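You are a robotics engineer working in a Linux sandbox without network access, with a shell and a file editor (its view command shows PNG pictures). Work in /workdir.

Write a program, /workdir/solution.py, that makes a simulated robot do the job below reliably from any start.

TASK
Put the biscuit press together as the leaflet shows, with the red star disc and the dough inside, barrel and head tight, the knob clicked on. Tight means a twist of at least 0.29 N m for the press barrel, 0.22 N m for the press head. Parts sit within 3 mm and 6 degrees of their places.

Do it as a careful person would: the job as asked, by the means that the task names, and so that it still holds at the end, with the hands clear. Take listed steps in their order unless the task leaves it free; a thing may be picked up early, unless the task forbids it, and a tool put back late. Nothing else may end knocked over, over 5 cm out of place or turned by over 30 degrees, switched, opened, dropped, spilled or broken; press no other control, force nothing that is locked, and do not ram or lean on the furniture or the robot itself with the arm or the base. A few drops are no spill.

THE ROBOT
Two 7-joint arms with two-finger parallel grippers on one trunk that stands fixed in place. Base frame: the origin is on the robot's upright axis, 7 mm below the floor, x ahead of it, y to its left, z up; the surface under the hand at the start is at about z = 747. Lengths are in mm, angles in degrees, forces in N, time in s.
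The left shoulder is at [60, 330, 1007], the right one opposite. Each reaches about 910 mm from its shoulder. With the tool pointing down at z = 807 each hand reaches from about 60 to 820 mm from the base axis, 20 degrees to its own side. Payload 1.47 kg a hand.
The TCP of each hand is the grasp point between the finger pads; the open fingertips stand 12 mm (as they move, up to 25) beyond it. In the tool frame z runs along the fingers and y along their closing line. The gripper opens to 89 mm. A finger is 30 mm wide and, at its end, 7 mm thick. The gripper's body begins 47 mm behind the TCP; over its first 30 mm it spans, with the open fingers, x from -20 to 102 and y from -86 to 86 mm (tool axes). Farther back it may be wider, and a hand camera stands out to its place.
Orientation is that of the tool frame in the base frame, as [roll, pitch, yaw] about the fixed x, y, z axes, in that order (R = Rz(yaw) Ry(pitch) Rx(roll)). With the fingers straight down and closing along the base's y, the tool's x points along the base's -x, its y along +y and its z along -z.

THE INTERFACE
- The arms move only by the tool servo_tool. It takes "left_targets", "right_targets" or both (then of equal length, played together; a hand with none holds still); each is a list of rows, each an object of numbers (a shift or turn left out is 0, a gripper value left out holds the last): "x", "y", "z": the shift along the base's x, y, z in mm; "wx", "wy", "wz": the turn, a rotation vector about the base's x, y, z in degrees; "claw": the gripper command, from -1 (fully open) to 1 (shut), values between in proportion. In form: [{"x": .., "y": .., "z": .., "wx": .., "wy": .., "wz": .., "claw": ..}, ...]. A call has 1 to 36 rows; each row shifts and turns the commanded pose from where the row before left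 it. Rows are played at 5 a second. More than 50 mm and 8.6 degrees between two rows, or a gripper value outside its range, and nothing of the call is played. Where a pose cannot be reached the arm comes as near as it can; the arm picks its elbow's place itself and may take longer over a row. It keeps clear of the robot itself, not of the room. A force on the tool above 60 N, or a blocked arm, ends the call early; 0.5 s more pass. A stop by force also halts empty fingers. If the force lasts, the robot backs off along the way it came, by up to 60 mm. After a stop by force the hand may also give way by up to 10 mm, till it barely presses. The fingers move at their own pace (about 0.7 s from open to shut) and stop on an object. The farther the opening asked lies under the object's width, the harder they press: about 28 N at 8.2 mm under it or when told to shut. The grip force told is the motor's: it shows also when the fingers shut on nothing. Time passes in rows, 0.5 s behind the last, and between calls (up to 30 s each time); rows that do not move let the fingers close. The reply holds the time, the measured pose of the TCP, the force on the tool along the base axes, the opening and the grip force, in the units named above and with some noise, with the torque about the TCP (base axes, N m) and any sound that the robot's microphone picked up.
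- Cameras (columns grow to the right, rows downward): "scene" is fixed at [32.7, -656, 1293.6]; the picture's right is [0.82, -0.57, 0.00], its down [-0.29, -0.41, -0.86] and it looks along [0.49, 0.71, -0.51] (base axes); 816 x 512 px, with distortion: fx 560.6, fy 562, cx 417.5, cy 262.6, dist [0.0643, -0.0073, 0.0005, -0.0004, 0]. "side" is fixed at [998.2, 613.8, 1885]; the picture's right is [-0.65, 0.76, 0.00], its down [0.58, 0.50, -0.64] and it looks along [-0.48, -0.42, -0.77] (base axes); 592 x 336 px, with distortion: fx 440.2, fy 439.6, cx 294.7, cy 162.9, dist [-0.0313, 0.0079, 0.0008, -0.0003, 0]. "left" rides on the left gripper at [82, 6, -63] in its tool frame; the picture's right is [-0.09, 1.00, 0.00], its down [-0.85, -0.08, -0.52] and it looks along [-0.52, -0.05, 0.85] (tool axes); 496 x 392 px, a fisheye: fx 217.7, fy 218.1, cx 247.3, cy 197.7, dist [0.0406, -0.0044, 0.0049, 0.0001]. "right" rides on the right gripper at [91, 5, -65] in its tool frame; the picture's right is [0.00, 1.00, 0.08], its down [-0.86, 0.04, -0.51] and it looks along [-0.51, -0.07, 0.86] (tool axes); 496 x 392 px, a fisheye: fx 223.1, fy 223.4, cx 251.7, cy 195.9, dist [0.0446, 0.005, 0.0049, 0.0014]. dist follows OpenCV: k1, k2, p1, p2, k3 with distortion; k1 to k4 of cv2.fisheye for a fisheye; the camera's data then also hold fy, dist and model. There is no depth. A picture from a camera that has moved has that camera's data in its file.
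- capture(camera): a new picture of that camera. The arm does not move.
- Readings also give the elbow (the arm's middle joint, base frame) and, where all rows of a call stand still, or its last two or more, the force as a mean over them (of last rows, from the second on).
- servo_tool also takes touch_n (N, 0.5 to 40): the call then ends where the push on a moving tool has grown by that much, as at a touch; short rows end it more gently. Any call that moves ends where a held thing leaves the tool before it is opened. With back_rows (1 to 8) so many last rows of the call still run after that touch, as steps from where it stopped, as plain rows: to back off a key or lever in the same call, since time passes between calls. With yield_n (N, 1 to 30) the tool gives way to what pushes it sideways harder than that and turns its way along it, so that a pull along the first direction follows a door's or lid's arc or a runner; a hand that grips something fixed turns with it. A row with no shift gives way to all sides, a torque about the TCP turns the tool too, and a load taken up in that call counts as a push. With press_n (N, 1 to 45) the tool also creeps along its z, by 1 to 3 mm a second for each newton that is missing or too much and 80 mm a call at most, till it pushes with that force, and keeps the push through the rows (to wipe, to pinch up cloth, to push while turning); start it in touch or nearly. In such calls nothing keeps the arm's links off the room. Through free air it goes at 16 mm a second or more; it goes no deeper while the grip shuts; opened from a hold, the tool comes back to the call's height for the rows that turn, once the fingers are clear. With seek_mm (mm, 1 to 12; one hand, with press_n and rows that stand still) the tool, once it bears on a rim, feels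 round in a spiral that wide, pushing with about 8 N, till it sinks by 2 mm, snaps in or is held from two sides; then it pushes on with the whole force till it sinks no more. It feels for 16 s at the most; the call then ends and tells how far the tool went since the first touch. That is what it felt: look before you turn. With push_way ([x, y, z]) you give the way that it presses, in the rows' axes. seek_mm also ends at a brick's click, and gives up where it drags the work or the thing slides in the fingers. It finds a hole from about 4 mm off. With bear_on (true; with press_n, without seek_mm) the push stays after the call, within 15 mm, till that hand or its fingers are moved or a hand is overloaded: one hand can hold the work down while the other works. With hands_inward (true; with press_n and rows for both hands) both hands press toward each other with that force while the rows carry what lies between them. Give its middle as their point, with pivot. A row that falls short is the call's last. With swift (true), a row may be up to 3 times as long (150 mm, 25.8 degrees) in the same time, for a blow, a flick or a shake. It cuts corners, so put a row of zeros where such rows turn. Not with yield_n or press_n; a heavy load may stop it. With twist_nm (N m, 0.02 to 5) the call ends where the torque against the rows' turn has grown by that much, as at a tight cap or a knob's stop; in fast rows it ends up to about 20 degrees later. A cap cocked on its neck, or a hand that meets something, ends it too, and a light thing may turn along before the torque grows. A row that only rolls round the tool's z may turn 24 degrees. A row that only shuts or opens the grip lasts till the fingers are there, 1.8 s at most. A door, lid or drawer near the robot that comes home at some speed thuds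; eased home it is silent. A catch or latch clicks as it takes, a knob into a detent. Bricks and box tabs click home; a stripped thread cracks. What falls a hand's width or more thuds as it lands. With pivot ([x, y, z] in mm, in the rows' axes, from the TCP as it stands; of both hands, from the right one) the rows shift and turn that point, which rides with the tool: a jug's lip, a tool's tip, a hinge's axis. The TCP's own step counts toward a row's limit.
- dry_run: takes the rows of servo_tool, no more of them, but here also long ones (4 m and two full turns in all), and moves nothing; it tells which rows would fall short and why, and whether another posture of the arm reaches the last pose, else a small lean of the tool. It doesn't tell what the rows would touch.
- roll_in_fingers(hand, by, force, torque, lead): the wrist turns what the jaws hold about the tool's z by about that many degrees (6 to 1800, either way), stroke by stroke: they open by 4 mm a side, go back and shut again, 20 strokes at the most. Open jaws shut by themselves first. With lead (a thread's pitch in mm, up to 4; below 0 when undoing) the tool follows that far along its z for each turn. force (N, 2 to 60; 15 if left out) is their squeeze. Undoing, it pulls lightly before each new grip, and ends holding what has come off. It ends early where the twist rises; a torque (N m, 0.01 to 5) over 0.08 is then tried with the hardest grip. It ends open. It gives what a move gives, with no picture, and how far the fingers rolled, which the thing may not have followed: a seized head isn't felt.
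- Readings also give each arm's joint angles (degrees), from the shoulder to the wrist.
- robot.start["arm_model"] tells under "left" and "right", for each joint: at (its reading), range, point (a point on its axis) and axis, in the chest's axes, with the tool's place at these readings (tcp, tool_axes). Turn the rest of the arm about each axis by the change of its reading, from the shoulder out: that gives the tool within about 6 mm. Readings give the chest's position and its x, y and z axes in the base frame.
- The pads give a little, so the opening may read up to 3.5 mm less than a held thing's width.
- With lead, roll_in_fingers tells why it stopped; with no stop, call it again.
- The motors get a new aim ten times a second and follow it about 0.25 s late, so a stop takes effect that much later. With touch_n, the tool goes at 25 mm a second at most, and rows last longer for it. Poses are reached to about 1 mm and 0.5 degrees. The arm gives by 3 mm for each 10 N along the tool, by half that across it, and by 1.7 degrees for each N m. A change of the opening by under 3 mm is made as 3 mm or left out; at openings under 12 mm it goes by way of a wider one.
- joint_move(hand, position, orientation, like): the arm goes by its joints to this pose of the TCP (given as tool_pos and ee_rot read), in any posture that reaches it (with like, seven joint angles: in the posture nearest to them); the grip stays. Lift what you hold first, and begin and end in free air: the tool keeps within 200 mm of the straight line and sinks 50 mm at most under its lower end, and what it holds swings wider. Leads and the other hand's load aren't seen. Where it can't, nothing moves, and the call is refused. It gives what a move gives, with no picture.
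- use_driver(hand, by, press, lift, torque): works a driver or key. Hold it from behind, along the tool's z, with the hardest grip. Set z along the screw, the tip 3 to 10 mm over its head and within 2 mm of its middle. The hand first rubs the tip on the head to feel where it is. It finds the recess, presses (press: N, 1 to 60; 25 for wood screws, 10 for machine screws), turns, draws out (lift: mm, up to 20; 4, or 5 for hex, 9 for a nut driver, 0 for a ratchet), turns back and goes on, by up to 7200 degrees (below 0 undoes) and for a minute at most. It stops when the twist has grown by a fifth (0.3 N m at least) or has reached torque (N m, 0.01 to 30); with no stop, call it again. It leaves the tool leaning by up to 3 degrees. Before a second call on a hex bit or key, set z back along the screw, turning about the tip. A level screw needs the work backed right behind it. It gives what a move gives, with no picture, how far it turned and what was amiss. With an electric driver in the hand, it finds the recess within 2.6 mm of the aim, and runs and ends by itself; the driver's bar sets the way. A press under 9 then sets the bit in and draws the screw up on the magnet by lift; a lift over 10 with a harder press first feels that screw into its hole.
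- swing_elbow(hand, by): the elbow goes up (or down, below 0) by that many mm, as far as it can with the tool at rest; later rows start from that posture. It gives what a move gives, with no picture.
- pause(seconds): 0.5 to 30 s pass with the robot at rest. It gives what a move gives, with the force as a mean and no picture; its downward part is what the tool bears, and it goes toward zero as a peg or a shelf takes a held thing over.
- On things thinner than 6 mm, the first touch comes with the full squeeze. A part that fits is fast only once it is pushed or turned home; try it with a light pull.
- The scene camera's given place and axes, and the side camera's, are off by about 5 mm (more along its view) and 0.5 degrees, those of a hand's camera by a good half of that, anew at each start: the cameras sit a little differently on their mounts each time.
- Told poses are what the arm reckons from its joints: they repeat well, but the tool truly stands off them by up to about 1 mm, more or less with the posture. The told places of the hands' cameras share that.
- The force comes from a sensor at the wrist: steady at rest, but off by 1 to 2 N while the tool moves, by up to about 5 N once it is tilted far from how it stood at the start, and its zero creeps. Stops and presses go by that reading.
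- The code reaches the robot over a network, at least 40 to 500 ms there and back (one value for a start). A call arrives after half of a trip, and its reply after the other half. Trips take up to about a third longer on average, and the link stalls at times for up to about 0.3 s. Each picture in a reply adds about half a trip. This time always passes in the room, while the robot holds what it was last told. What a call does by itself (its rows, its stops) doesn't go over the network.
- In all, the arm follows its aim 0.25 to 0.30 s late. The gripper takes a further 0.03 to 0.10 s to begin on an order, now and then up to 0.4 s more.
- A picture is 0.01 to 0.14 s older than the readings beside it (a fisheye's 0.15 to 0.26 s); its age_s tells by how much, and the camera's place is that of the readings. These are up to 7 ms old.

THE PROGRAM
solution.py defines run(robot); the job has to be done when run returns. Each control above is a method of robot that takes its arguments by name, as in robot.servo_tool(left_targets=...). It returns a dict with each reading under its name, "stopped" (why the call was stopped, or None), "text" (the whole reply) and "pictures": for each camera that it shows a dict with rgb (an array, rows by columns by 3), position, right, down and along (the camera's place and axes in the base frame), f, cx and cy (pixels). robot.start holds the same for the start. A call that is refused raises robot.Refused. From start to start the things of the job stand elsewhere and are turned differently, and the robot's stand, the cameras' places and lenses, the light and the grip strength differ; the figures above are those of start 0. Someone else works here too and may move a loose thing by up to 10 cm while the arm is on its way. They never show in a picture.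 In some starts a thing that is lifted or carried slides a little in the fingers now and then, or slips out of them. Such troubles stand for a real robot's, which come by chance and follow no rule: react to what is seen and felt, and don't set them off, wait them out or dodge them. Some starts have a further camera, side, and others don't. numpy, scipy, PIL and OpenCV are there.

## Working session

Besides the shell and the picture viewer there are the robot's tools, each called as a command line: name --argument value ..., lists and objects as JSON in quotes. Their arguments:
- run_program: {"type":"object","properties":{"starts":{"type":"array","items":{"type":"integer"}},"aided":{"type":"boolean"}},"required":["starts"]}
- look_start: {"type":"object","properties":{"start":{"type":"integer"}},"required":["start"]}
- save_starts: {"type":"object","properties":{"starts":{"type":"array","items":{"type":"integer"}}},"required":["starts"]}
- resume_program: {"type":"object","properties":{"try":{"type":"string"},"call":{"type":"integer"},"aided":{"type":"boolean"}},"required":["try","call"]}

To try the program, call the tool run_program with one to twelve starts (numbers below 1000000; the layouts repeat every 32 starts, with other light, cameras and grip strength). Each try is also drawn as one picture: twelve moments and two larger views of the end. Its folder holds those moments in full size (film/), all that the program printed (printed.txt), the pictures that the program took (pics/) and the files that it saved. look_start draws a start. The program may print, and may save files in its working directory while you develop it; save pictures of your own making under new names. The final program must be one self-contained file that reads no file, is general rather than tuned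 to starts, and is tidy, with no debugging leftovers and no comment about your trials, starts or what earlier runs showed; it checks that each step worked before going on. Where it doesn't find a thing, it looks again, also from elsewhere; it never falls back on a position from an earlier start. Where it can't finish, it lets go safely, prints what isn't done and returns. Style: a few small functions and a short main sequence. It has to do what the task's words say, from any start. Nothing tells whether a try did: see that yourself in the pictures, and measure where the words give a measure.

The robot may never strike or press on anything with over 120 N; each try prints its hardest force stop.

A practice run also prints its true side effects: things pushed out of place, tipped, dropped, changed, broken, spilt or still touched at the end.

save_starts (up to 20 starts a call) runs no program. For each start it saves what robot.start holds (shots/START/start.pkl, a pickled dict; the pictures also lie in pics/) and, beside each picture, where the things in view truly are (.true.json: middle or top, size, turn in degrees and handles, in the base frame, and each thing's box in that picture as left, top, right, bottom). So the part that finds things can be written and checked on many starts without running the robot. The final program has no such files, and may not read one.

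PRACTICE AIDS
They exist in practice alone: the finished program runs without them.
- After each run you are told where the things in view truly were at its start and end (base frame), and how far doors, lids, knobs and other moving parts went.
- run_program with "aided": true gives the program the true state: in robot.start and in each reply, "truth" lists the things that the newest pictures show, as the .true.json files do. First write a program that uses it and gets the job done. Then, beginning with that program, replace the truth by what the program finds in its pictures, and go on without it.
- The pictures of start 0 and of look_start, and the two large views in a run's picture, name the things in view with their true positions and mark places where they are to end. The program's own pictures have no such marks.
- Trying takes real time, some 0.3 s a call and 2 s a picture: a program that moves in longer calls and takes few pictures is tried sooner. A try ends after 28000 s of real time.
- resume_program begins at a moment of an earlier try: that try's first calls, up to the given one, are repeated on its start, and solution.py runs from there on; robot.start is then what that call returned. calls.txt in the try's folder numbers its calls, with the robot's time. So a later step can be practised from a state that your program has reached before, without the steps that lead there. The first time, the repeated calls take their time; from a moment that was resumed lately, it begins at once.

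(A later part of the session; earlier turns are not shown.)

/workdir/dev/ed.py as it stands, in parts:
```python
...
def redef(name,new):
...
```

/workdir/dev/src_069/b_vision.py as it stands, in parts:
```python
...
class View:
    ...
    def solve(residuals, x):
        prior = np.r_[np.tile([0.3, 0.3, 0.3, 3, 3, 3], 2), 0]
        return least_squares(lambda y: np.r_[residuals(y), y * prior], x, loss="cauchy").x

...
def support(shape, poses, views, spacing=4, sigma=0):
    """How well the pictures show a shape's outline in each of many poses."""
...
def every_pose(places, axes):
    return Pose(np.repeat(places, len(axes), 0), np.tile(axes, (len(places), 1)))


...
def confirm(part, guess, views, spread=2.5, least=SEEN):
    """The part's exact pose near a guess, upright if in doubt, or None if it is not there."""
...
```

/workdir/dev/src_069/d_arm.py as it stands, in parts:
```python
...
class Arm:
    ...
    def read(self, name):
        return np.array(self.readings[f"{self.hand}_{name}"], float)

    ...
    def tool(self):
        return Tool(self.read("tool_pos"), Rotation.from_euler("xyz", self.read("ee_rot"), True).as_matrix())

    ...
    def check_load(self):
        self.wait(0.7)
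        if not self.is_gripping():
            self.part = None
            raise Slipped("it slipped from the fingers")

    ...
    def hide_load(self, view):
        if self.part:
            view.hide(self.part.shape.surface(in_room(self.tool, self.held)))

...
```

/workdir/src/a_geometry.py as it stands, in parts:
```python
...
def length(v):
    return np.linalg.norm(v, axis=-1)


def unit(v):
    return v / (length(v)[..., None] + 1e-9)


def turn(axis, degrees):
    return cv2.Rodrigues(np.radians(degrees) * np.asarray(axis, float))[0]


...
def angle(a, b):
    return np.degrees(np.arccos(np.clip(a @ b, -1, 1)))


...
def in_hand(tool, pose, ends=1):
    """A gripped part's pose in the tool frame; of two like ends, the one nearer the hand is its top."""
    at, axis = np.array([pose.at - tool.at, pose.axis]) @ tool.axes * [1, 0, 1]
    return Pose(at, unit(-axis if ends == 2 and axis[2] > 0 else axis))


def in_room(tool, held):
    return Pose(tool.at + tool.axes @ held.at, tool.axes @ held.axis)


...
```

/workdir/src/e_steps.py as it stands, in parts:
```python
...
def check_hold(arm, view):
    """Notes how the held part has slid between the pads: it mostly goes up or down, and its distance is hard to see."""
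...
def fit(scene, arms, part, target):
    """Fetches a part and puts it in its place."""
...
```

```bash
cd /workdir && cat src/c_scene.py src/d_arm.py
```

```text
# ------------------------------------------------------------------- scene

class Scene:
    """What the cameras have shown: the table, the fixtures, the loose parts and the press."""

    def __init__(self, views):
        own = {hand: [view for view in views if view.hand == hand] for hand in SIDES}
        self.table, self.errors = calibrate(views, ROUGH_TABLE)
        self.whites = {hand: colour_cast(self.area(420, 800, -500, 500), own[hand]) for hand in SIDES}
        self.adjust(views)
        self.leaflet = find_panel([LEAFLET], self.area(600, 980, -350, 400, LEAFLET_HEIGHT),
                                  np.arange(65, 116, 2.5), views)[1]
        boards = [find_panel(BOARDS, self.area(320, 750, 60, 560, BOARD_HEIGHT) * [1, side, 1],
                             np.arange(30, 151, 4), own[hand]) for hand, side in SIDES.items()]
        self.boards = [pose for _, pose in boards]
        self.loose, self.built, self.spares, self.press = {}, [], [], None
        self.ends = {part: part.ends for part in PARTS}  # 1 once it is known which end goes down
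        self.missed = {part: [] for part in PARTS}  # where a closer look did not show it
        self.lift = {BARREL.name: 6, HEAD.name: 7}  # how far parts stand over their seats for now
        for part in PARTS:
            self.search(part, own.get(part.hand, views))
        self.resize(max(np.arange(0.94, 1.06, 0.01), key=lambda scale: self.agreement(scale, views)))
        self.fixtures = [panel.surface(pose) for panel, pose in boards + [(LEAFLET, self.leaflet)]]
        self.fixtures += self.rack()

    def area(self, near, far, right, left, height=0, step=10):
        return grid(np.arange(near, far, step), np.arange(right, left, step), [self.table + height])

    def depth(self, places):
        """How far places lie behind the boards' middles; the table's edge is before the boards' front ends."""
        left, right = (board.at for board in self.boards)
        return (places - left) @ np.cross(unit(left - right), UP)

    def adjust(self, views):
        for view in views:
            view.correct(self.errors[view.hand], self.whites[view.hand])
        return views

    def resize(self, scale):
        self.scale = scale
        for part in PARTS + (ROD, TUBE):
            part.shape.resize(scale)

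    def agreement(self, scale, views):
        self.resize(scale)
        return sum(refine(part.shape, pose, views, 0.7, 1, 4, 60)[1][0] for part, pose in self.loose.items())

    def rack(self):
        """The other two discs, and the bars under the discs and the sealing ring."""
        row, disc, seal = self.boards[0].axis, self.loose[DISC].at, self.loose[SEAL].at
        self.spares = [disc - row * 58, disc + row * 58]
        bar = np.outer(np.arange(-30, 31, 3), row) - UP * 4
        return [DISC.shape.surface(Pose(at, UP)) for at in self.spares] + [disc + bar, seal + bar]

    def search(self, part, views):
        """Looks for a part on all free places of the table and the boards, and tells how well it was seen."""
        places = self.area(230, 880, self.boards[1].at[1] - 300, self.boards[0].at[1] + 300, step=6)
        local = (places - self.leaflet.at) @ LEAFLET.frames(self.leaflet.axis).T
        places = places[(local[:, 0] < -75) | (abs(local[:, 1]) > LEAFLET.width / 2)]
        taken = [pose.at for other, pose in self.loose.items() if other is not part] + self.spares
        for at in taken + [self.press] * bool(self.built and part not in INNER):
            places = places[length((places - at)[:, :2]) > 25]
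        on_boards = [places[(abs((places - board.at) @ BOARDS[0].frames(board.axis).T) < [110, 150, 30]).all(1)]
                     + UP * BOARD_HEIGHT for board in self.boards]
        score, (at, axis) = search(part, np.concatenate([places] + on_boards), views, self.missed[part])
        reverse = part is BARREL and part in self.loose and axis @ self.loose[part].axis < 0
        self.loose[part] = Pose(at, -axis if reverse else axis)
        return score

    def locate(self, views, trust):
        """How well and where the pictures show the press; its last place has a head start of trust."""
        shown = [ROD if part is PLUNGER else part for part in self.built if part not in INNER]
        outline = Stack([(part.shape, self.seat(part).at[2] - self.table) for part in shown])
        steps = np.arange(-114, 115, 3)
        poses = every_pose(self.press + grid(steps, steps, [0]), [UP])
        poses, _ = peaks(poses, support(outline, poses, views, 5, 1) + trust * (length(poses.at - self.press) < 5), 6, 5)
        poses, scores = refine(outline, poses, views, 1.5 * LEVEL, 0, 7, 60)
        best = np.argmax(scores + trust * (length(poses.at - self.press) < 12))
        return scores[best], poses.at[best]

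    def seat(self, part):
        """A part's pose in the press."""
        bottom = part.seat * self.scale + self.lift.get(part.name, 0)
        return Pose(self.press + UP * (bottom + part.shape.height / 2), UP)

    def shift_plunger(self, by):
        self.lift[PLUNGER.name] = self.lift[KNOB.name] = self.lift.get(KNOB.name, 0) + by

    def top(self, part):
        return self.seat(part).at + UP * part.shape.height / 2

    def obstacles(self, *ignored):
        things = list(self.loose.items()) + [(part, self.seat(part)) for part in self.built]
        return self.fixtures + [part.shape.surface(pose) for part, pose in things if part not in ignored]

    def is_free(self, place, radius, *ignored):
        return all(length((points - place)[:, :2]).min() > radius for points in self.obstacles(*ignored))

    def gaps(self, tool, boxes, obstacles):
        """The hand's distances from the table, from the unseen room at the side and from each obstacle."""
        hull = tool.at + corners(boxes) @ tool.axes.T
        gaps = [hull[..., 2].min() - self.table, self.boards[0].at[1] + 280 - hull[..., 1].max()]
        for points in obstacles:
            local = (points - tool.at) @ tool.axes
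            local = local[((local > boxes.min((0, 2)) - 30) & (local < boxes.max((0, 2)) + 30)).all(1), None]
            gaps.append(np.maximum(boxes[..., 0] - local, local - boxes[..., 1]).max(2).min(initial=30))
        return np.array(gaps)

    def rises(self, arm, tools):
        """How far each of some poses must be raised for the hand and its load to pass freely."""
        obstacles, boxes = self.obstacles(), arm.boxes()
        return [next((rise for rise in range(0, 200, 10) if self.gaps(arm.raised(tool, rise), boxes, obstacles).min() > 18),
                     200) for tool in tools]

    def choose(self, arm, options, *ignored, margin=-1):
        """The roomiest of some options that the arm can reach, if any."""
        obstacles, ranked = self.obstacles(*ignored), []
        for option in options:
            gaps = self.gaps(option.tool, np.concatenate(list(map(hand_boxes, option.openings))), obstacles) - margin
            if gaps.min() > 0:
                ranked.append(option._replace(cost=option.cost + arm.strain(option.tool) + 10 * np.exp(-gaps / 2.5).sum()))
        ranked.sort(key=lambda option: option.cost)
        return next((option for option in ranked if arm.posture(option.tool) is not None), None)


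# --------------------------------------------------------------------- arm

def claw(opening):
    return {"claw": float(1 - 2 * np.clip(opening, 0, 89) / 89)}


def rows_for(shift, rotation, step):
    count = int(max(length(shift) / step, length(rotation) / 8.4)) + 1
    return [dict(zip(("x", "y", "z", "wx", "wy", "wz"), map(float, np.r_[shift, rotation] / count)))] * count


class Arm:
    """One arm with its gripper and camera. Both arms share the latest readings."""

    def __init__(self, robot, hand, readings):
        self.robot, self.hand, self.side, self.readings = robot, hand, SIDES[hand], readings
        self.model = {key: np.array(value, float) for key, value in robot.start["arm_model"][hand].items()}
        self.chest = np.array(robot.start["chest position"], float)
        self.shoulder = self.chest + self.model["point"][0]
        self.limits = self.model["range"].T + [[12, 50, 12, 12, 12, 12, 8], [-12, -12, -12, 2, -12, -12, -8]]
        self.lens = (robot.start["pictures"][hand]["position"] - self.tool.at) @ self.tool.axes
        self.other = self.part = self.width = self.held = self.taken_at = None
        self.busy = False  # whether it grips the press

    def read(self, name):
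        return np.array(self.readings[f"{self.hand}_{name}"], float)

    @property
    def tool(self):
        return Tool(self.read("tool_pos"), Rotation.from_euler("xyz", self.read("ee_rot"), True).as_matrix())

    def boxes(self):
        """The hand and its load as boxes in the tool frame."""
        if not self.part:
            return hand_boxes(self.read("opening"))
        load = self.part.shape.surface(self.held)
        return np.r_[hand_boxes(self.read("opening")), [np.c_[load.min(0), load.max(0)]]]

    def wrist(self, tool):
        """Where the wrist is from the shoulder, as seen from above."""
        return LEVEL @ (shifted(tool, z=-247).at - self.shoulder)

    def bearing(self, tool):
        """The wrist's direction from the shoulder, and the hand's turn against it."""
        facing = azimuth_of(self.wrist(tool))
        return facing, (hand_azimuth(tool.axes) - facing + 180) % 360 - 180

    def strain(self, tool):
        """A cost for folding or stretching the arm, and for turning the wrist or the camera away from its own side."""
        return length(self.within(tool, 280, 540).at - tool.at) / 25 + tool.axes @ [-0.5, 0, 1] @ heading(self.side * 75)

    def within(self, tool, near, far):
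        """The pose moved till the wrist is between two distances from the shoulder."""
        out = self.wrist(tool)
        return Tool(tool.at + unit(out) * np.clip(length(out), near, far) - out, tool.axes)

    def raised(self, tool, rise):
        """The pose moved up, and a little away from the leaflet and the walls."""
        way = np.array([-0.3, -0.3 * np.tanh(tool.at[1] / 300), 1])
        return self.within(Tool(tool.at + way * rise, tool.axes), 215, np.inf)

    def overhead(self, tool):
        """The pose moved up into free air, where the arm reaches easily."""
        x, y, z = self.within(tool, 320, 590).at
        return Tool(np.array([min(x, 580), y, max(z, ROUGH_TABLE + 285)]), tool.axes)

    def forward(self, joints):
        """The hand's pose at these joint angles, and the joints' points and axes."""
        turned, moved, points, axes = np.eye(3), self.chest, [], []
        for point, axis, change in zip(self.model["point"], unit(self.model["axis"]), joints - self.model["at"]):
            points.append(moved + turned @ point)
            axes.append(turned @ axis)
            turned = turned @ turn(axis, change)
            moved = points[-1] - turned @ point
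        tool = Tool(moved + turned @ self.model["tcp"], turned @ self.model["tool_axes"].T)
        return tool, np.array(points), np.array(axes)

    def posture(self, goal):
        """Joint angles for a pose, with the elbow up and inside their limits, or None."""
        facing, twist = np.multiply(self.bearing(goal), self.model["axis"][0, 2])
        joints = np.array([facing, 10, 0, 80, 0, 70, -twist])
        for step in range(40):
            tool, points, axes = self.forward(joints)
            error = np.r_[(goal.at - tool.at) / 300, cv2.Rodrigues(goal.axes @ tool.axes.T)[0][:, 0]]
            if step >= 25 and abs(error).max() < 1e-3:
                return joints
            slopes = np.r_[np.cross(axes, tool.at - points).T / 300, axes.T]
            inverse = slopes.T @ np.linalg.inv(slopes @ slopes.T + 1e-3 * np.eye(6))
            elbow_up = (np.eye(7) - inverse @ slopes)[:, 2] * -joints[2] / 2
            change = np.degrees(inverse @ error) + elbow_up * (step < 25)
            joints = np.clip(joints + change * 25 / max(abs(change).max(), 25), *self.limits)
        return None

    def call(self, control, **arguments):
        """Runs a control and tells whether it was stopped."""
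        reply = control(**arguments)
        self.readings.update(reply)
        if self.part and "left the tool" in (reply["stopped"] or ""):
            self.check_load()
            raise Setback("it shifted in the fingers")
        return bool(reply["stopped"])

    def wait(self, seconds):
        self.readings.update(self.robot.pause(seconds=seconds))

    def play(self, rows, **options):
        return any(self.call(self.robot.servo_tool, **{f"{self.hand}_targets": rows[start:start + 36]}, **options)
                   for start in range(0, len(rows), 36))

    def move(self, *points, step=48, **options):
        """Goes straight from point to point, in rows no longer than step."""
        rows = []
        for way in np.diff([self.tool.at, *points], axis=0):
            rows += rows_for(way, np.zeros(3), step) + [STILL]
        stopped = self.play(rows, **options)
        if stopped and not options:
            raise Setback("the hand met something on its way")
        return stopped

    def follow(self, *tools):
        """Goes smoothly through some poses."""
        rows = []
        for start, end in zip((self.tool,) + tools, tools):
            rows += rows_for(end.at - start.at, between(start.axes, end.axes), 35)
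        if self.play(rows + [STILL]):
            raise Setback("the hand met something on its way")

    def way_to(self, goal):
        """Poses on the straight line to a goal, turning round the side on which the wrist has room."""
        start = self.tool
        spin = sum(self.bearing(goal)) - sum(self.bearing(start))
        lean = between(start.axes, turn(UP, -spin) @ goal.axes)
        count = int(max(length(goal.at - start.at) / 28, np.hypot(spin, length(lean)) / 7)) + 1
        return [Tool(start.at + (goal.at - start.at) * share, turn(UP, spin * share) @ turn(lean, share) @ start.axes)
                for share in np.linspace(0, 1, count + 1)]

    def feel(self, at, force=2.5):
        """Goes slowly to a point, and tells whether it touched something before."""
        return self.move(at, step=3, touch_n=force)

    def jaws(self, opening):
        if opening < 89 or self.read("opening") < 88:
            self.play([claw(opening), STILL])

    def grip(self, width, soft=False):
        """Shuts the jaws, on a soft thing just a little, and tells whether they hold something of that width."""
        self.width = width
        self.jaws(width - 3.5 if soft else 0)
        if soft:
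            self.wait(2)
        return self.is_gripping()

    def is_gripping(self):
        for _ in range(4):
            if self.read("gripper_force") > 0.6:
                return -8 < self.read("opening") - self.width < 4
            self.wait(0.7)
        return False

    def check_load(self):
        self.wait(0.7)
        if not self.is_gripping():
            self.part = None
            raise Slipped("it slipped from the fingers")

    def take(self, tool, width):
        """Goes gently to a pose at the press and grips there."""
        self.busy = True
        if self.feel(tool.at, 5) or not self.grip(width):
            self.release()
            raise Setback("the fingers did not get round it")

    def release(self, back=50):
        self.part, self.busy = None, False
        self.jaws(self.read("opening") + 13)
        self.move(shifted(self.tool, z=-back).at, step=25)

    def swing(self, goal):
        """Goes to a pose by the joints: in one go or, if the arm has to unwind, in stages."""
        if self.is_folded_back(goal):
            now = self.read("joint angles")
            self.follow(*(self.forward(np.r_[now[:5], bend, now[6]])[0] for bend in np.arange(now[5], 45, 7)))
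        joints = self.posture(goal)
        stages = [] if joints is None else list(np.linspace(self.read("joint angles"), joints, 6)[1:-1])
        while not self.set_joints(goal, joints):
            if not stages:
                raise Setback("the arm found no way there")
            at, axes = self.forward(stages[0])[0]
            self.set_joints(Tool(np.r_[at[:2], max(at[2], goal.at[2])], axes), stages.pop(0))

    def set_joints(self, goal, joints):
        turns = Rotation.from_matrix(goal.axes).as_euler("xyz", True)
        like = {} if joints is None else {"like": joints.tolist()}
        try:
            self.call(self.robot.joint_move, hand=self.hand, position=goal.at.tolist(), orientation=turns.tolist(), **like)
        except self.robot.Refused:
            return False
        return True

    def is_folded_back(self, goal):
        """Whether the wrist is bent the other way than a pose needs it."""
        joints = self.posture(goal) if self.read("joint angles")[5] < 0 else None
        return joints is not None and joints[5] > 30

    def travel(self, goal):
        """Goes to a pose from above: directly if it is a short shift, else by way of free air."""
        start = self.tool
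        if length((goal.at - start.at)[:2]) > 130 or abs(goal.axes - start.axes).max() > 0.3 or self.is_folded_back(goal):
            self.move(self.overhead(start).at)
            self.swing(self.overhead(goal))
        if length(between(self.tool.axes, goal.axes)) > 0.4:
            self.follow(Tool(self.tool.at, goal.axes))
        drop = self.tool.at[2] - goal.at[2]
        if length(goal.at - self.tool.at) > 1:
            self.move(self.tool.at - UP * drop if drop < 0 else goal.at + UP * min(drop, 90), goal.at)

    def park(self):
        self.travel(Tool(np.array([380, self.side * 380, ROUGH_TABLE + 330]), hand_axes(0)))

    def look(self):
        self.wait(0.5)
        picture = self.robot.capture(camera=self.hand)["pictures"][self.hand]
        return View(picture, self.hand, self.tool, self.read("opening"))

    def hide_load(self, view):
        if self.part:
            view.hide(self.part.shape.surface(in_room(self.tool, self.held)))

    def survey(self, lowest=0):
        """Pictures of this arm's half of the table from all round."""
        views = []
        for x, y, height, azimuth, lean in SURVEY:
            axes = turn([0, 1, 0], lean) @ hand_axes(self.side * azimuth)
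            self.swing(Tool(np.array([x, self.side * y, ROUGH_TABLE + max(height, lowest)], float), axes))
            views.append(self.look())
        self.park()
        return views
```

```bash
cd /workdir && sed -n 1,300p src/e_steps.py
```

```text
# ----------------------------------------------------------------- looking

def go(scene, arm, goal):
    """Takes a hand to a pose; a load is carried no higher over things than it must be."""
    if arm.part:
        way = arm.way_to(goal)
        arm.follow(*map(arm.raised, way, maximum_filter1d(scene.rises(arm, way), 3)), goal)
    arm.travel(goal)


def look(scene, arm):
    return scene.adjust([arm.look()])[0]


def look_around(scene, arm, tool):
    """Two pictures from either side of a pose, each from as low as the room allows."""
    goals, views = sorted((shifted(tool, y=y) for y in (-55, 55)), key=lambda goal: length(goal.at - arm.tool.at)), []
    for goal, rise in zip(goals, scene.rises(arm, goals)):
        go(scene, arm, arm.raised(goal, rise))
        views.append(look(scene, arm))
        arm.hide_load(views[-1])
    return views


def look_down(scene, arm, point, azimuth, height=110, back=30):
    """Two pictures of a point from above; back draws the camera over it."""
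    arm.jaws(89)
    return look_around(scene, arm, shifted(Tool(point + UP * height, hand_axes(azimuth)), x=-back))


def find_again(scene, arm, part, place):
    """Searches for a part round the place where it was last, then all over the table."""
    near = np.r_[arm.overhead(Tool(place, hand_axes(0))).at[:2], scene.table]
    views = [view for azimuth in (75, -15) for view in look_down(scene, arm, near, arm.side * azimuth, 170)]
    if scene.search(part, views) < SEEN + 0.15 or length(scene.loose[part].at - place) > 250:
        arm.park()
        for each in (arm,) if arm.other.busy else (arm, arm.other):
            views += scene.adjust(each.survey(lowest=320 * (BARREL in scene.built)))
        scene.search(part, views)


def find_press(scene, arm, views):
    """Notes where the press stands; if it seems to have been moved, it is looked at once more."""
    score, place = scene.locate(views, 0.05)
    if score < 0.15 or length(place - scene.press) > 15:
        score, place = scene.locate(views + look_around(scene, arm, arm.raised(arm.tool, 70)), 0.12)
    if score < 0.15:
        raise Setback("the press was not to be seen")
    scene.press = place


def check_press(scene, view):
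    if length(scene.locate([view], 0.2)[1] - scene.press) > 15:
        raise Setback("the press was not where it had been")


def prod(arm, point, force):
    """Presses lightly toward a point with shut fingers, and tells how far over it they stopped."""
    level = point + UP * fingertip(0)
    arm.travel(Tool(level + UP * 70, arm.tool.axes))
    arm.jaws(0)
    arm.feel(level - UP * 4, force)
    reached = arm.tool.at[2] - level[2]
    arm.move(level + UP * 70)
    return reached


def lies_inside(scene, arm, part, views):
    """Tells by colour and touch whether a part lies down in the press; if it hangs in the mouth, it is prodded."""
    def shows(places):
        return off_colour(part, every_pose(places, [UP]), views).min() < 0.1

    is_down, steps = shows([scene.seat(part).at]), range(-9, 10, 3)
    if part is DOUGH:
        if prod(arm, scene.top(BARREL) - UP * 12, 2.5) > 4:
            raise Setback("it hung in the barrel's mouth")
    elif (not is_down and shows(scene.top(FOOT) + grid(steps, steps, (-6, 0)))) or prod(arm, scene.top(DISC), 4) > 4:
        for way in heading(np.arange(0, 360, 60) + RANDOM.uniform(0, 60)):
            prod(arm, scene.top(DISC) + way * 21, 6)
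        raise Setback("it lay askew")
    return is_down


def is_seated(scene, arm, part):
    """Checks that a part sits in its place in the press."""
    top = max(map(scene.top, scene.built), key=lambda point: point[2])
    views = look_down(scene, arm, top, arm.side * 75, *((110, 90) if part in INNER else (70, 0)))
    find_press(scene, arm, views)
    if part in INNER:
        return lies_inside(scene, arm, part, views)
    shown = {PLUNGER: ROD, BARREL: TUBE}.get(part, part)
    seat = scene.seat(shown)
    pose = confirm(shown, seat, views, 1.5, 0.15 if part is PLUNGER else 0.27)
    return bool(pose) and length(pose.at - seat.at) < 6 and angle(pose.axis, UP) < 15


# ------------------------------------------------------------ moving parts

def grasps(part, pose, ends, width, grips):
    for axis, (rank, (lean, under, beyond)), side, roll, room in product(
            (pose.axis, -pose.axis)[:ends], enumerate(grips), (1, -1), range(0, 360, 15), (16, 7)):
        axes = part.shape.frames(axis, UP + [1e-3, 0, 0]).T @ hand_axes(roll, side * lean)
        tool = shifted(Tool(pose.at + axis * (part.shape.height / 2 - under), axes), z=beyond - fingertip(width))
        cost = 2 * rank + 4 * (side < 0) + (room < 10) + 20 * abs(axes[2, 1])
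        if axes[2, 2] < -0.55 and (lean or side > 0) and side * lean < 130:
            yield Option(cost, tool, (width + room, width))


def plan_grasp(scene, arm, part):
    """A grasp with which the part can be stood upright or, failing that, one across its thick end."""
    pose, (radius, bottom, top) = scene.loose[part], part.shape.drums[0]
    across = tuple((lean, (part.shape.height - bottom - top) / 2, 4) for lean in (105, 90, 125, 75, 140))
    for width, grips in (part.width * scene.scale, part.grips), (2 * radius, across + OVERTURNED_GRIPS):
        grasp = scene.choose(arm, grasps(part, pose, scene.ends[part], width, grips), part, margin=-2)
        if grasp:
            return grasp
    find_again(scene, arm, part, pose.at)
    raise Setback("there was no room to take it")


def pick(scene, arm, part):
    """Finds a part's exact pose, makes sure from close by that it is still there, and lifts it."""
    arm.jaws(89)
    views = look_around(scene, arm, shifted(plan_grasp(scene, arm, part).tool, x=-30, z=-100))
    pose = confirm(part, scene.loose[part], views, least=SEEN + 0.05)
    if pose:
        scene.loose[part] = pose
        _, tool, (opening, width) = plan_grasp(scene, arm, part)
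        arm.travel(arm.raised(shifted(tool, z=-100), 0))
        arm.jaws(opening)
        arm.move(shifted(tool, z=-45).at)
        pose = confirm(part, pose, [look(scene, arm)], 1)
    if pose is None or length(pose.at - scene.loose[part].at) > 5:
        arm.move(arm.tool.at + UP * 60)
        scene.missed[part].append(scene.loose[part].at)
        find_again(scene, arm, part, scene.loose[part].at)
        raise Setback("it was not where it had been")
    lies_flat = part in (DISC, SEAL) and pose.at[2] < scene.table + BOARD_HEIGHT + 8
    blocked = arm.feel(tool.at - UP * 8 * lies_flat, 4) and (tool.at - arm.tool.at) @ tool.axes[:, 2] > 4
    arm.held, arm.taken_at = in_hand(arm.tool, scene.loose[part], scene.ends[part]), arm.tool
    if blocked or not arm.grip(width, soft=part in (DOUGH, SEAL)):
        hindered = arm.read("opening") > width
        arm.jaws(opening)
        arm.move(shifted(tool, z=-60).at)
        if hindered:
            scene.fixtures.append(np.array([shifted(tool, 0, y * opening, fingertip(width) - 1).at for y in (-0.5, 0.5)]))
        else:
            find_again(scene, arm, part, pose.at)
        raise Setback("the fingers did not get round it")
    arm.part = part
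    del scene.loose[part]
    arm.move(shifted(tool, z=-10).at + UP * 35, step=10)


def put_down(scene, arm, tool):
    go(scene, arm, Tool(tool.at + UP * 25, tool.axes))
    arm.feel(tool.at - UP * 8)
    scene.loose[arm.part] = in_room(arm.tool, arm.held)
    arm.release()


def lay_down(scene, arm):
    """Puts the held part down in a free place where it can be taken afresh by its top."""
    part = arm.part
    tilt, middle = (0, part.shape.height / 2) if can_stand(arm.held) and part is not BARREL else part.rests[-1]
    at, axes = holding(arm.held, 0 * UP, 0, tilt)
    middle = max(middle, -(at + corners(hand_boxes(arm.read("opening") + 13)) @ axes.T)[..., 2].min())

    def options(site):
        for tool in (holding(arm.held, site, azimuth, tilt) for azimuth in range(0, 360, 30)):
            again = scene.choose(arm, grasps(part, in_room(tool, arm.held), 1, part.width, part.grips))
            if again:
                yield Option(again.cost, tool, [arm.read("opening") + 13])

    sites = scene.area(300, 760, scene.boards[1].at[1] - 200, scene.boards[0].at[1] + 100, middle, 25)
    sites = sorted(sites[scene.depth(sites) > -85], key=lambda at: length(at[:2] - [540, arm.side * 240]))
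    ways = (scene.choose(arm, options(site)) for site in sites
            if scene.is_free(site, max(part.shape.height / 2, part.shape.radius) + 25))
    nearest = list(islice(filter(None, ways), 6))
    if not nearest:
        raise Unfinished(f"there is no free place for the {part.name}")
    put_down(scene, arm, min(nearest, key=lambda way: way.cost).tool)


def check_hold(arm, view):
    """Notes how the held part has slid between the pads: it mostly goes up or down, and its distance is hard to see."""
    expected, seen = in_room(arm.tool, arm.held), arm.part._replace(shape=copy(arm.part.shape))
    if arm.part is DOUGH:
        seen.shape.squash = min(arm.read("opening") / (2 * DOUGH.shape.radius), 1)
    closing = arm.tool.axes[:, 1]
    fits = [confirm(seen, Pose(expected.at, turn(closing, swing) @ expected.axis), [view],
                    2.5 * np.eye(3) - 2 * np.outer(closing, closing)) for swing in (0, -20, 20)]
    pose = max(filter(None, fits), default=None, key=lambda fit: support(seen.shape, every_pose([fit.at], [fit.axis]), [view], 2)
               - angle(fit.axis, expected.axis) / 200 - length(fit.at - expected.at) / 100)
    if pose is None:
        arm.check_load()
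    else:
        likely, blurred = np.diag([4, 4, 25]), unit(pose.at - view.eye) * min(250 / seen.shape.height, 7)
        slide = likely @ np.linalg.solve(likely + np.outer(blurred, blurred) + np.eye(3) / 2, pose.at - expected.at)
        axis = pose.axis if angle(pose.axis, expected.axis) > 4 else expected.axis
        arm.held = in_hand(arm.tool, Pose(expected.at + slide, axis))
    arm.hide_load(view)


def hover(scene, arm, target):
    """Brings the held part upright over a part of the press, and tells the hand's azimuth."""
    def over(height, azimuth):
        return holding(arm.held, scene.top(target) + UP * (arm.part.shape.height / 2 + height), azimuth)

    options = (Option(0, over(0, azimuth), [arm.read("opening") + 13]) for azimuth in range(0, 360, 15))
    option = scene.choose(arm, options, *scene.built)
    if option is None:
        raise Unfinished("there is no room for the hand over the press")
    azimuth = hand_azimuth(option.tool.axes)
    at, axes = over(30, azimuth)
    aside = heading(azimuth) * 100 * max(arm.held.axis[0], 0)  # lets a camera over the load see past it
    views = look_around(scene, arm, Tool(at - aside, axes))
    find_press(scene, arm, views)
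    if arm.part is KNOB:  # the other hand hides the press and may lean the rod
        score, rod = best_fit(ROD.shape, scene.seat(ROD), views, np.diag([1.5, 1.5, 4]), 1.5)
        if score > 0.3:
            scene.press[:2] = (rod.at + rod.axis * ROD.shape.height / 2)[:2]
    go(scene, arm, over(25, azimuth))
    view = look(scene, arm)
    check_hold(arm, view)
    check_press(scene, view)
    return azimuth


def sink(arm, level, offset, depth):
    """Lowers the hand at an offset from a pose till its load bears, and tells how far under the pose it is."""
    over = np.clip(arm.tool.at[2] - level.at[2] + 6, 6, 25)
    arm.travel(Tool(level.at + offset + UP * over, level.axes))
    arm.feel(level.at + offset - UP * depth)
    return level.at[2] - arm.tool.at[2]


def hook_in(arm, level, out):
    """Dips the tilted barrel's edge into the foot ring, centres the ring by drawing it along,
    rights the barrel, and tells how deep it then sinks."""
    hinge = np.cross(UP, out)
    rim = level.at - UP * sink(arm, level, hinge * 6, 12)
    if length(rim - level.at) > 10:
        return 0
    edge = level.axes @ arm.held.at + out * BARREL.shape.radius - UP * (BARREL.shape.height / 2 - 5)
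    pivot = turn(hinge, 20) @ edge
    dipped = rim + edge - pivot - out * 6 - UP * 5
    arm.move(arm.tool.at + UP * 12)
    arm.follow(Tool(dipped + UP * 10, turn(hinge, 20) @ level.axes))
    if arm.feel(dipped):
        return 0
    arm.play(rows_for(out * 10, 0 * hinge, 1.5) + rows_for(out * 1.5 + UP * 3, -20 * hinge, 0.3), pivot=pivot.tolist())
    arm.feel(arm.tool.at - UP * 7)
    return rim[2] - arm.tool.at[2]


def is_on_rod(scene, arm):
    """Feels by a wiggle whether the held knob has the rod in its bore; if so, notes how high it sits."""
    aside, forces = arm.tool.axes[:, 1] * 2.5, []
    for shift in UP * 3 + aside, -2 * aside, aside:
        arm.play(rows_for(shift, 0 * UP, 10) + [STILL] * 3)
        forces.append(arm.read("ft_force"))
    if length((forces[0] - forces[1])[:2]) < 1.5:
        return False
    arm.feel(arm.tool.at - UP * 12, 4)
    scene.shift_plunger(in_room(arm.tool, arm.held).at[2] - scene.seat(KNOB).at[2])
    return True


def insert(scene, arm, target):
    """Lowers the held part into or over a part of the press, feeling round where it catches."""
    part, azimuth = arm.part, hover(scene, arm, target)
    meeting = scene.top(target) + UP * part.shape.height / 2
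    level, depth = holding(arm.held, meeting, azimuth), meeting[2] - scene.seat(part).at[2] + 18
    for offset in PROBES[:2] if part in INNER + (BARREL,) else PROBES:
        sunk = hook_in(arm, level, -heading(azimuth)) if part is BARREL else sink(arm, level, offset, depth)
        is_in = sunk > part.entry and (part is not KNOB or is_on_rod(scene, arm))
        if is_in:
            break
    # The barrel's ends look alike, but only one of them meets the foot ring's thread.
    upside_down = part is BARREL and sunk > 5.5
    if upside_down:
        arm.held, scene.ends[part] = Pose(arm.held.at, -arm.held.axis), 1
    if upside_down or not is_in:
        arm.move(arm.tool.at + UP * (sunk + 30), step=8)
        lay_down(scene, arm)
        raise Setback("its other end has to go down" if upside_down else "it did not go in")
    arm.release()


def fetcher(scene, arms, part):
    """The arm that is to bring a part; the other one makes room."""
    arm = next((arm for arm in arms.values() if arm.part), None)
    if arm is None:
        leaning = scene.loose[part].at[1] + 170 * SIDES.get(part.hand, 0)
        arm = arms["left" if leaning > 0 and not arms["left"].busy else "right"]
    if not arm.other.busy:
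        arm.other.park()
    return arm
```

```bash
cd /workdir && sed -n 300,600p src/e_steps.py; cat dev/wrap.py; cat dev/t20.py
```

```text
def fit(scene, arms, part, target):
    """Fetches a part and puts it in its place."""
    arm = fetcher(scene, arms, part)
    try:
        if not arm.part:
            pick(scene, arm, part)
        if not can_stand(arm.held):
            lay_down(scene, arm)
            raise Setback("it was laid down to be taken by its top")
        insert(scene, arm, target)
    except Slipped as slip:
        print(f"the {part.name}: {slip}")
    place = arm.tool.at
    scene.built.append(part)
    if persist(f"look at the {part.name}", lambda: [is_seated(scene, arm, part)])[0]:
        return True
    scene.loose[part] = scene.seat(scene.built.pop())
    find_again(scene, arm, part, place)
    raise Setback("it was not in its place")


def persist(name, attempt, tries=14):
    """Repeats an attempt till it succeeds."""
    for _ in range(tries):
        try:
            return attempt()
        except Setback as setback:
            print(f"{name}: {setback}")
    raise Unfinished(f"{tries} attempts failed")


# ---------------------------------------------------------------- screwing

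def holds(arm, site):
    """Ways for the left hand to steady the foot ring, with its camera just over the table."""
    for rank, azimuth in enumerate((110, 120, 100, 170, 185)):
        axes = hand_axes(azimuth, 45)
        height = max(35.5, 17 - axes[2] @ arm.lens)
        yield Option(rank / 2, Tool(site + heading(azimuth) * (50 - height) + UP * height, axes), [72])


def choose_site(scene, arms):
    """Where both hands can work on the press: under the foot ring if that will do."""
    foot, middle = scene.loose[FOOT], (scene.boards[0].at + scene.boards[1].at) / 2

    def stretch(site):
        return max(length((site - arm.shoulder)[:2]) for arm in arms.values())

    def is_workable(site):
        return scene.is_free(site, 62, FOOT) and scene.choose(arms["left"], holds(arms["left"], site), FOOT, BARREL, margin=5)

    here = np.r_[foot.at[:2], scene.table]
    sites = scene.area(middle[0] - 60, middle[0] + 120, middle[1] - 160, middle[1] + 160, step=20)
    sites = [here] * bool(stretch(here) < 590) + sorted(sites[sites[:, 0] > 420], key=stretch)
    site = next(filter(is_workable, sites), None)
    if site is None:
        raise Unfinished("there is no free place to build the press")
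    return site


def stand_foot(scene, arms):
    arm = fetcher(scene, arms, FOOT)
    try:
        if not arm.part:
            scene.press = choose_site(scene, arms)
            if length(scene.loose[FOOT].at - scene.seat(FOOT).at) > 6:
                pick(scene, arm, FOOT)
        if arm.part:
            put_down(scene, arm, holding(arm.held, scene.seat(FOOT).at, arm.side * 75))
    except Slipped:
        scene.loose[FOOT] = Pose(arm.tool.at, UP)
    pose = confirm(FOOT, scene.seat(FOOT), look_down(scene, arm, scene.top(FOOT), arm.side * 75))
    if pose is None or length(pose.at - scene.seat(FOOT).at) > 8 or angle(pose.axis, UP) > 8:
        find_again(scene, arm, FOOT, scene.loose[FOOT].at)
        raise Setback("it was not in its place")
    del scene.loose[FOOT]
    scene.press[:2], scene.built = pose.at[:2], [FOOT]


def steady(scene, arm):
    """Takes hold of the foot ring from the side."""
    hold = scene.choose(arm, holds(arm, scene.press), *scene.built)
    if hold is None:
        raise Unfinished("there is no room to steady the foot ring")
    arm.jaws(72)
    offset = hold.tool.at - scene.press
    find_press(scene, arm, look_around(scene, arm, shifted(hold.tool, x=-30, z=-130)))
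    tool = Tool(scene.press + offset, hold.tool.axes)
    if length(tool.at - hold.tool.at) > 15:
        raise Setback("the press was not where it had been")
    arm.move(shifted(tool, z=-130).at, shifted(tool, z=-50).at)
    check_press(scene, look(scene, arm))
    arm.take(tool, FOOT.width * scene.scale)


def take_top(scene, arm, part, azimuth):
    """Grips the top of a part of the press from above."""
    find_press(scene, arm, look_down(scene, arm, scene.top(part), azimuth, 70, 0))
    width = part.width * scene.scale
    grip = Tool(scene.top(part) + UP * (fingertip(width) - 12), hand_axes(azimuth))
    arm.travel(shifted(grip, z=-25))
    check_press(scene, look(scene, arm))
    arm.jaws(width + 12)
    arm.take(grip, width)


def run_down(arm, width):
    """Turns a part till the twist rises, in strokes short enough to miss the other hand."""
    for _ in range(32):
        snug = arm.play([{"wz": -9, "z": -0.075}] * 6, twist_nm=0.14)
        arm.play([claw(width + 11)] + [{"wz": 18}] * 3 * (not snug))
        if snug:
            return
        if not arm.grip(width):
            break
    raise Setback("the thread did not take")


def tighten(arm, width, torque):
    """Turns a snug part on in small steps, and tells the twist that it took."""
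    arm.play([STILL] * 3)
    zero, twist = arm.read("moment")[2], 0
    arm.grip(width)
    for _ in range(54):
        arm.play([{"wz": -1}, STILL, STILL])
        twist = arm.read("moment")[2] - zero
        if twist > torque:
            break
    return twist


def screw(scene, arms, part, torque):
    """Screws a part tight with the right hand while the left one steadies the press."""
    left, right, width = arms["left"], arms["right"], part.width * scene.scale
    right.park()
    try:
        steady(scene, left)
        azimuth = hand_azimuth(left.tool.axes) % 360 - 180 + 27
        take_top(scene, right, part, azimuth)
        run_down(right, width)
        scene.lift[part.name] = 0
        right.follow(Tool(right.tool.at, hand_axes(azimuth)))
        twist = tighten(right, width, 1.5 * torque)
    finally:
        right.release()
        right.park()
        left.release(130)
        left.park()
    if twist < 1.15 * torque or not is_seated(scene, right, part):
        raise Setback(f"it was not home and tight at a twist of {twist:.2f} N m")
    print(f"The {part.name} took a twist of {twist:.2f} N m.")


# ---------------------------------------------------------------- the knob

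def hold_rod(scene, left, right):
    """Lifts the plunger off the dough and hands its rod to the left hand, which will back it."""
    take_top(scene, right, ROD, 0)
    options = (Option(rank, Tool(scene.seat(ROD).at + UP * 4 + heading(azimuth) * 10, hand_axes(azimuth, 80)), [30])
               for rank, azimuth in enumerate((100, 115, 85, 170)))
    hold = scene.choose(left, options, *scene.built)
    if hold is None:
        raise Unfinished("there is no room to hold the rod")
    left.travel(shifted(hold.tool, z=-110))
    left.jaws(30)
    try:
        right.move(right.tool.at + UP * 38, step=10)
        left.move(shifted(hold.tool, z=-35).at)
        left.take(hold.tool, ROD.width * scene.scale)
    except Setback:
        left.release(110)
        right.feel(right.tool.at - UP * 38)
        raise
    finally:
        right.release()
    scene.shift_plunger(38)


def click(scene, arm):
    """Pushes on the knob in short, ever brisker strokes till it snaps on or the rod has slid through the other hand."""
    top = scene.top(KNOB) + UP * fingertip(0)
    arm.travel(Tool(top + UP * 10, arm.tool.axes))
    arm.jaws(0)
    arm.feel(top - UP * 30)
    for stroke in [20, 22, 25, 29, 33, 37] + [40] * 6:
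        arm.play([{"z": stroke - 12}, STILL, STILL, {"z": -stroke}, STILL, STILL, {"z": 16}, STILL])
        snapped = "snap" in str(arm.readings.get("heard"))
        arm.feel(top - UP * 30)
        if snapped or top[2] - arm.tool.at[2] > scene.lift[KNOB.name] - 16:
            break
    scene.shift_plunger(arm.tool.at[2] - top[2])
    arm.move(top + UP * 10)


def take_knob_off(scene, left, right):
    """Lays the loose knob aside and lets go of the rod, so that it can be held afresh."""
    right.part, right.busy = KNOB, False
    scene.loose[KNOB] = scene.seat(scene.built.pop())
    scene.lift.clear()
    left.release(110)
    left.park()
    right.move(right.tool.at + UP * 30, step=10)
    lay_down(scene, right)


def fasten_knob(scene, arms):
    """Clicks the knob on, tries it with a light pull, and lets the plunger down on the dough by it."""
    left, right = arms["left"], arms["right"]
    if not left.busy:
        persist("hold the rod", lambda: hold_rod(scene, left, right))
    if KNOB not in scene.built:
        persist("set the knob on", lambda: fit(scene, arms, KNOB, ROD))
    click(scene, right)
    persist("grip the knob", lambda: take_top(scene, right, KNOB, 0))
    start, right.held = right.tool.at, in_hand(right.tool, scene.seat(KNOB))
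    if not right.feel(start + UP * 8, 3):
        take_knob_off(scene, left, right)
        raise Setback("it came off at a light pull")
    left.release(110)
    right.feel(start - UP * (scene.lift[KNOB.name] + 10), 2)
    right.release()
    left.park()
    scene.lift.clear()


def inspect(scene, arms):
    if not is_seated(scene, arms["right"], KNOB):
        raise Setback("the knob was not seen in its place")


# ----------------------------------------------------------------- the job

STEPS = (("stand the foot ring up", stand_foot),
         ("put the star disc in", fit, DISC, FOOT),
         ("put the sealing ring in", fit, SEAL, FOOT),
         ("set the barrel on", fit, BARREL, FOOT),
         ("screw the barrel tight", screw, BARREL, 0.29),
         ("put the dough in", fit, DOUGH, BARREL),
         ("put the plunger in", fit, PLUNGER, BARREL),
         ("set the head on", fit, HEAD, ROD),
         ("screw the head tight", screw, HEAD, 0.22),
         ("put the collar on", fit, COLLAR, ROD),
         ("click the knob on", fasten_knob),
         ("check the press", inspect))


def withdraw(scene, arm):
    """Puts back what the hand carries, lets go and gets clear."""
    try:
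        if arm.part:
            put_down(scene, arm, arm.taken_at)
        elif arm.busy:
            arm.release(100)
        arm.park()
    except Setback as setback:
        print(f"The {arm.hand} hand did not get clear: {setback}.")


def run(robot):
    readings = dict(robot.start)
    arms = {hand: Arm(robot, hand, readings) for hand in SIDES}
    left, right = arms.values()
    left.other, right.other = right, left
    scene, to_do = None, list(STEPS)
    try:
        right.park()
        scene = Scene(left.survey() + right.survey())
        while to_do:
            name, step, *arguments = to_do[0]
            persist(name, lambda: step(scene, arms, *arguments))
            del to_do[0]
        print("The press is put together.")
    except (Setback, Unfinished) as failure:
        print(f"Stopped, as {failure}. Not done: {', '.join(name for name, *_ in to_do)}.")
    withdraw(scene, right)
    withdraw(scene, left)

# ---- dev wrapper
import builtins,pickle,traceback,time,sys
np.set_printoptions(precision=1,suppress=True,linewidth=250)
class D: t=0; truth={}; n=0; rec=[]; scene=None; last={}; scores=[]
def log(*a):
    with open('log.txt','a') as f: builtins.print('%4d %3.0f'%(D.n,D.t),*a,file=f)
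def print(*a):
    log('PRINT',*a); builtins.print(*a)
TN={'foot ring':'press foot ring','barrel':'press barrel','dough':'dough log','head':'press head','collar':'stop collar','knob':'plunger knob','rod':'plunger'}
def true(part):
    t=D.truth.get(TN.get(part.name,part.name))
    if t: return np.array(t['centre'])+UP*(D.scene.scale if D.scene else 1)*(39.2*(part is ROD)+15.75*(part is TUBE)),t['tilt']
    return np.full(3,np.nan),-1
class Spy:
    def __init__(s,r): s._r=r; s.start=r.start; s.Refused=r.Refused
    def __getattr__(s,k):
        def f(**a):
            try: r=getattr(s._r,k)(**a)
            except s.Refused as e: D.n+=1; log('REFUSED',k,str(e)[:200],a if k=='joint_move' else ''); raise
            D.n+=1; D.t=r.get('time_s',D.t); D.truth.update({t['name']:t for t in r.get('truth') or []})
            if k!='capture':
                D.last=r
                ex={k:v for k,v in r.items() if not k.startswith(('left_','right_','chest','stop')) and k not in('text','truth','pictures','time_s') and 'joints allow' not in k}
                h=a.get('hand') or ('left' if 'left_targets' in a else 'right')
                st=(r['stopped'] or '').replace('the force on the tool changed by as much as was asked','TOUCH').split('; the commanded')[0].replace('stopped in ','')
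                D.st=st.split('TOUCH')[-1]
                if ex or (st and 'TOUCH' not in st): log('    ',k[:5],h,r[h+'_tool_pos'],'F',r[h+'_ft_force'],st[:160],str(ex or '')[:200])
            return r
        return f
def spy(name,after,owner=None):
    orig=getattr(owner,name) if owner else globals()[name]
    def f(*a,**k):
        r=orig(*a,**k); after(r,*a,**k); return r
    setattr(owner,name,f) if owner else globals().__setitem__(name,f)
def pack(v): return dict(picture={k:(np.asarray(x,np.uint8) if k=='rgb' else x) for k,x in v.picture.items()},hand=v.hand,tool=tuple(v.tool),eye=v.eye,axes=v.axes,white=v.white,free=np.packbits(v.free>0))
def _confirm(r,part,guess,views,*a,**k):
    T,tilt=true(part); who=sys._getframe(2).f_code.co_name
    p=r or guess; P=Pose(p.at[None],p.axis[None])
    log('  see' if r else '  UNSEEN',who,part.name,'s %.2f'%support(part.shape,P,views,2)[0],'oc %.2f'%off_colour(part,P,views)[0],'d',p.at-guess.at,'err',p.at-T,'tilt %.0f/%d'%(angle(p.axis,UP),tilt))
    D.rec.append(dict(n=D.n,who=who,part=part.name,guess=tuple(guess),views=[pack(v) for v in views],true=T,tilt=tilt,scale=D.scene.scale,table=D.scene.table,result=r and tuple(r)))
spy('confirm',_confirm)
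def _oc(r,part,poses,views):
    if sys._getframe(2).f_code.co_name=='shows' and len(poses.at)==1:
        log('  colour',part.name,'oc %.2f'%r[0],(tints(part,poses,views)[0]*100).round(),'err',poses.at[0]-true(part)[0],true(part)[1])
        D.rec.append(dict(n=D.n,who='colour',part=part.name,guess=(poses.at[0],UP),views=[pack(v) for v in views],true=true(part)[0],tilt=true(part)[1],scale=D.scene.scale,table=D.scene.table,result=None))
        if LENIENT: r[0]=0
LENIENT=False
spy('off_colour',_oc)
def _scene(r,s,views):
    D.scene=s; log('scene table %.1f scale %.2f'%(s.table,s.scale),s.errors,'true table',(D.truth.get('disc stand') or {}).get('foot_top_z'))
    D.rec.append(dict(who='survey',views=[pack(v) for v in views],truth=dict(D.truth)))
    for p,q in s.loose.items(): log('   ',p.name,q.at,q.at-true(p)[0],'tilt %.0f/%d'%(angle(q.axis,UP),true(p)[1]))
spy('__init__',_scene,Scene)
def _search(r,s,part,views):
    if D.scene:
        log('  SEARCH',part.name,len(views),'%.2f'%r,s.loose[part].at,s.loose[part].at-true(part)[0],'tilt %.0f/%d'%(angle(s.loose[part].axis,UP),true(part)[1]))
        D.rec.append(dict(n=D.n,who='search',part=part.name,views=[pack(v) for v in views],true=true(part)[0],tilt=true(part)[1],scale=s.scale,table=s.table))
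spy('search',_search,Scene)
def _locate(r,s,views,trust):
    who=sys._getframe(3).f_code.co_name; T=true(FOOT)[0]
    log('  press',who,len(views),'%.2f'%r[0],'d',(r[1]-s.press)[:2],'err',(r[1]-T)[:2],*(('rod',(true(ROD)[0]-T)[:2],true(ROD)[1]) if PLUNGER in s.built else ()))
    D.rec.append(dict(n=D.n,who='press',by=who,built=[p.name for p in s.built],lift=dict(s.lift),press=s.press.copy(),views=[pack(v) for v in views],true=T,scale=s.scale,table=s.table,found=r[1]))
spy('locate',_locate,Scene)
def _choose(r,s,arm,options,*ig,**k):
    if r and sys._getframe(2).f_code.co_name!='options': log('  choose',sys._getframe(2).f_code.co_name,'cost %.1f'%r.cost,r.tool.at,'x',r.tool.axes[:,0],'z',r.tool.axes[:,2],np.array(r.openings),'gaps',np.sort(s.gaps(r.tool,np.concatenate(list(map(hand_boxes,r.openings))),s.obstacles(*ig)))[:3])
spy('choose',_choose,Scene)
spy('grip',lambda r,s,w,**k:(r and sys._getframe(2).f_code.co_name=='run_down') or log('  grip',r,'%.1f'%w,s.read('opening'),s.read('gripper_force')),Arm)
def _feel(r,s,at,*a,**k):
    log('  feel',r,D.st,'short',s.tool.at-at,*(('held err',in_room(s.tool,s.held).at-true(s.part)[0],true(s.part)[1]) if s.part else ()))
spy('feel',_feel,Arm)
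spy('is_folded_back',lambda r,s,g:r and log('  FOLDED',s.read('joint angles')),Arm)
spy('hook_in',lambda r,*a:log('  hook depth %.1f'%r))
def _play(r,s,rows,**k):
    who=sys._getframe(2).f_code.co_name
    y=lambda n:(D.truth.get(n) or {}).get('yaw',0)
    if who=='tighten' or (who=='run_down' and r): log('  turn',who,'M',(s.read('moment')*100),'F',s.read('ft_force'),'z %.1f'%s.tool.at[2],'yaws',y('press foot ring'),(y('press barrel')-y('press foot ring'))%360,(y('press head')-y('press barrel'))%360)
    if who=='click': log('  tap',rows[-2],true(KNOB)[0]-true(ROD)[0],true(ROD),D.last['left_tool_pos'],s.read('ft_force'))
spy('play',_play,Arm)
_run=run
def run(robot):
    t=time.time()
    try: _run(Spy(robot))
    except Exception: log(' | '.join(l.strip() for l in traceback.format_exc().splitlines() if 'File' in l or not l.startswith(' '))[-400:]); builtins.print('CRASH',traceback.format_exc().splitlines()[-1])
    log('END real %.0f'%(time.time()-t)); pickle.dump(D.rec,open('rec.pkl','wb'))
from lib import *
from copy import copy
n=0
for r in recs('0[56][1-9]_*',['check_hold']):
    n+=1
    if n%2!=int(sys.argv[1]): continue
    v=r['V'][0]; closing=v.tool.axes[:,1]; e=Pose(*r['guess']); p=BY[r['part']]; seen=p._replace(shape=copy(p.shape))
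    if p is DOUGH: seen.shape.squash=.91
    fits=[confirm(seen,Pose(e.at,turn(closing,s)@e.axis),[v],2.5*np.eye(3)-2*np.outer(closing,closing)) for s in(0,-20,20)]
    sc=lambda f:support(seen.shape,every_pose([f.at],[f.axis]),[v],2)[0]
    b=max(filter(None,fits),default=None,key=lambda f:sc(f)-angle(f.axis,e.axis)/200-length(f.at-e.at)/100)
    t=min(r['tilt'],180-r['tilt']); a=fits[0]
    if b is None or a is None: print(r['run'],p.name,'none',b and (sc(b),angle(b.axis,UP)),t)
    elif abs(angle(a.axis,UP)-angle(b.axis,UP))>3 or (t>=0 and abs(angle(b.axis,UP)-t)>5): print(r['run'],r['n'],p.name,'first %.2f %.0f'%(sc(a),angle(a.axis,UP)),'best %.2f %.0f'%(sc(b),angle(b.axis,UP)),b.at-e.at,'true',t)
print(n)
```

```bash
cd /workdir/dev && cat > p18.py <<'EOF'
from ed import *
redef('check_hold','''def check_hold(arm, view):
    """Notes how the held part has slid between the pads: it mostly goes up or down, and its distance is hard to see."""
    expected, seen = in_room(arm.tool, arm.held), arm.part._replace(shape=copy(arm.part.shape))
    if arm.part is DOUGH:
        seen.shape.squash = min(arm.read("opening") / (2 * DOUGH.shape.radius), 1)

    def belief(fit):
        return support(seen.shape, every_pose([fit.at], [fit.axis]), [view], 2)[0] - angle(fit.axis, expected.axis) / 200

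    closing = arm.tool.axes[:, 1]
    fits = [confirm(seen, Pose(expected.at, turn(closing, swing) @ expected.axis), [view],
                    2.5 * np.eye(3) - 2 * np.outer(closing, closing)) for swing in (0, -20, 20)]
    fits = [fit for fit in fits if fit and belief(fit) > SEEN]
    if fits:
        pose = max(fits, key=lambda fit: belief(fit) - length(fit.at - expected.at) / 100)
        likely, blurred = np.diag([4, 4, 25]), unit(pose.at - view.eye) * min(250 / seen.shape.height, 7)
        slide = likely @ np.linalg.solve(likely + np.outer(blurred, blurred) + np.eye(3) / 2, pose.at - expected.at)
        axis = pose.axis if angle(pose.axis, expected.axis) > 4 else expected.axis
        arm.held = in_hand(arm.tool, Pose(expected.at + slide, axis))
    else:
        arm.check_load()
    arm.hide_load(view)
''')
EOF
python3 p18.py && cd .. && sed -i 's/def belief(fit):/def belief(pose):/; s/return support(seen.shape, every_pose(\[fit.at\], \[fit.axis\]), \[view\], 2)\[0\] - angle(fit.axis, expected.axis) \/ 200/return support(seen.shape, every_pose([pose.at], [pose.axis]), [view], 2)[0] - angle(pose.axis, expected.axis) \/ 200/; s/fits = \[fit for fit in fits if fit and belief(fit) > SEEN\]/fits = [pose for pose in fits if pose and belief(pose) > SEEN]/; s/key=lambda fit: belief(fit) - length(fit.at - expected.at) \/ 100/key=lambda each: belief(each) - length(each.at - expected.at) \/ 100/' src/e_steps.py && grep -n "belief" src/e_steps.py && sh dev/mk.sh; cat dev/ul.sh dev/taps.sh; df -h /workdir | tail -1
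```

```text
191:    def belief(pose):
197:    fits = [pose for pose in fits if pose and belief(pose) > SEEN]
199:        pose = max(fits, key=lambda each: belief(each) - length(each.at - expected.at) / 100)
 1491 total
sh /workdir/dev/lg.sh "$@" | sed 's/err \[nan[ na]*\]//; s/held  *-1//; s/rod \[nan nan\] -1//; s/\[nan nan nan\]//; s/\/-1//'
for r in /workdir/runs/$1*; do echo ${r##*/} $(awk '/see is_seated knob/{p=1} /take_top/{p=0} p' $r/log.txt 2>/dev/null | grep -E "feel|snap" | sed 's/.*snap.*/SNAP/; s/.*short \[.* \([-0-9.]\+\) *\]/\1/' | tr '\n' ' '); done
/dev/vda        252G   14G   68G  17% /
```

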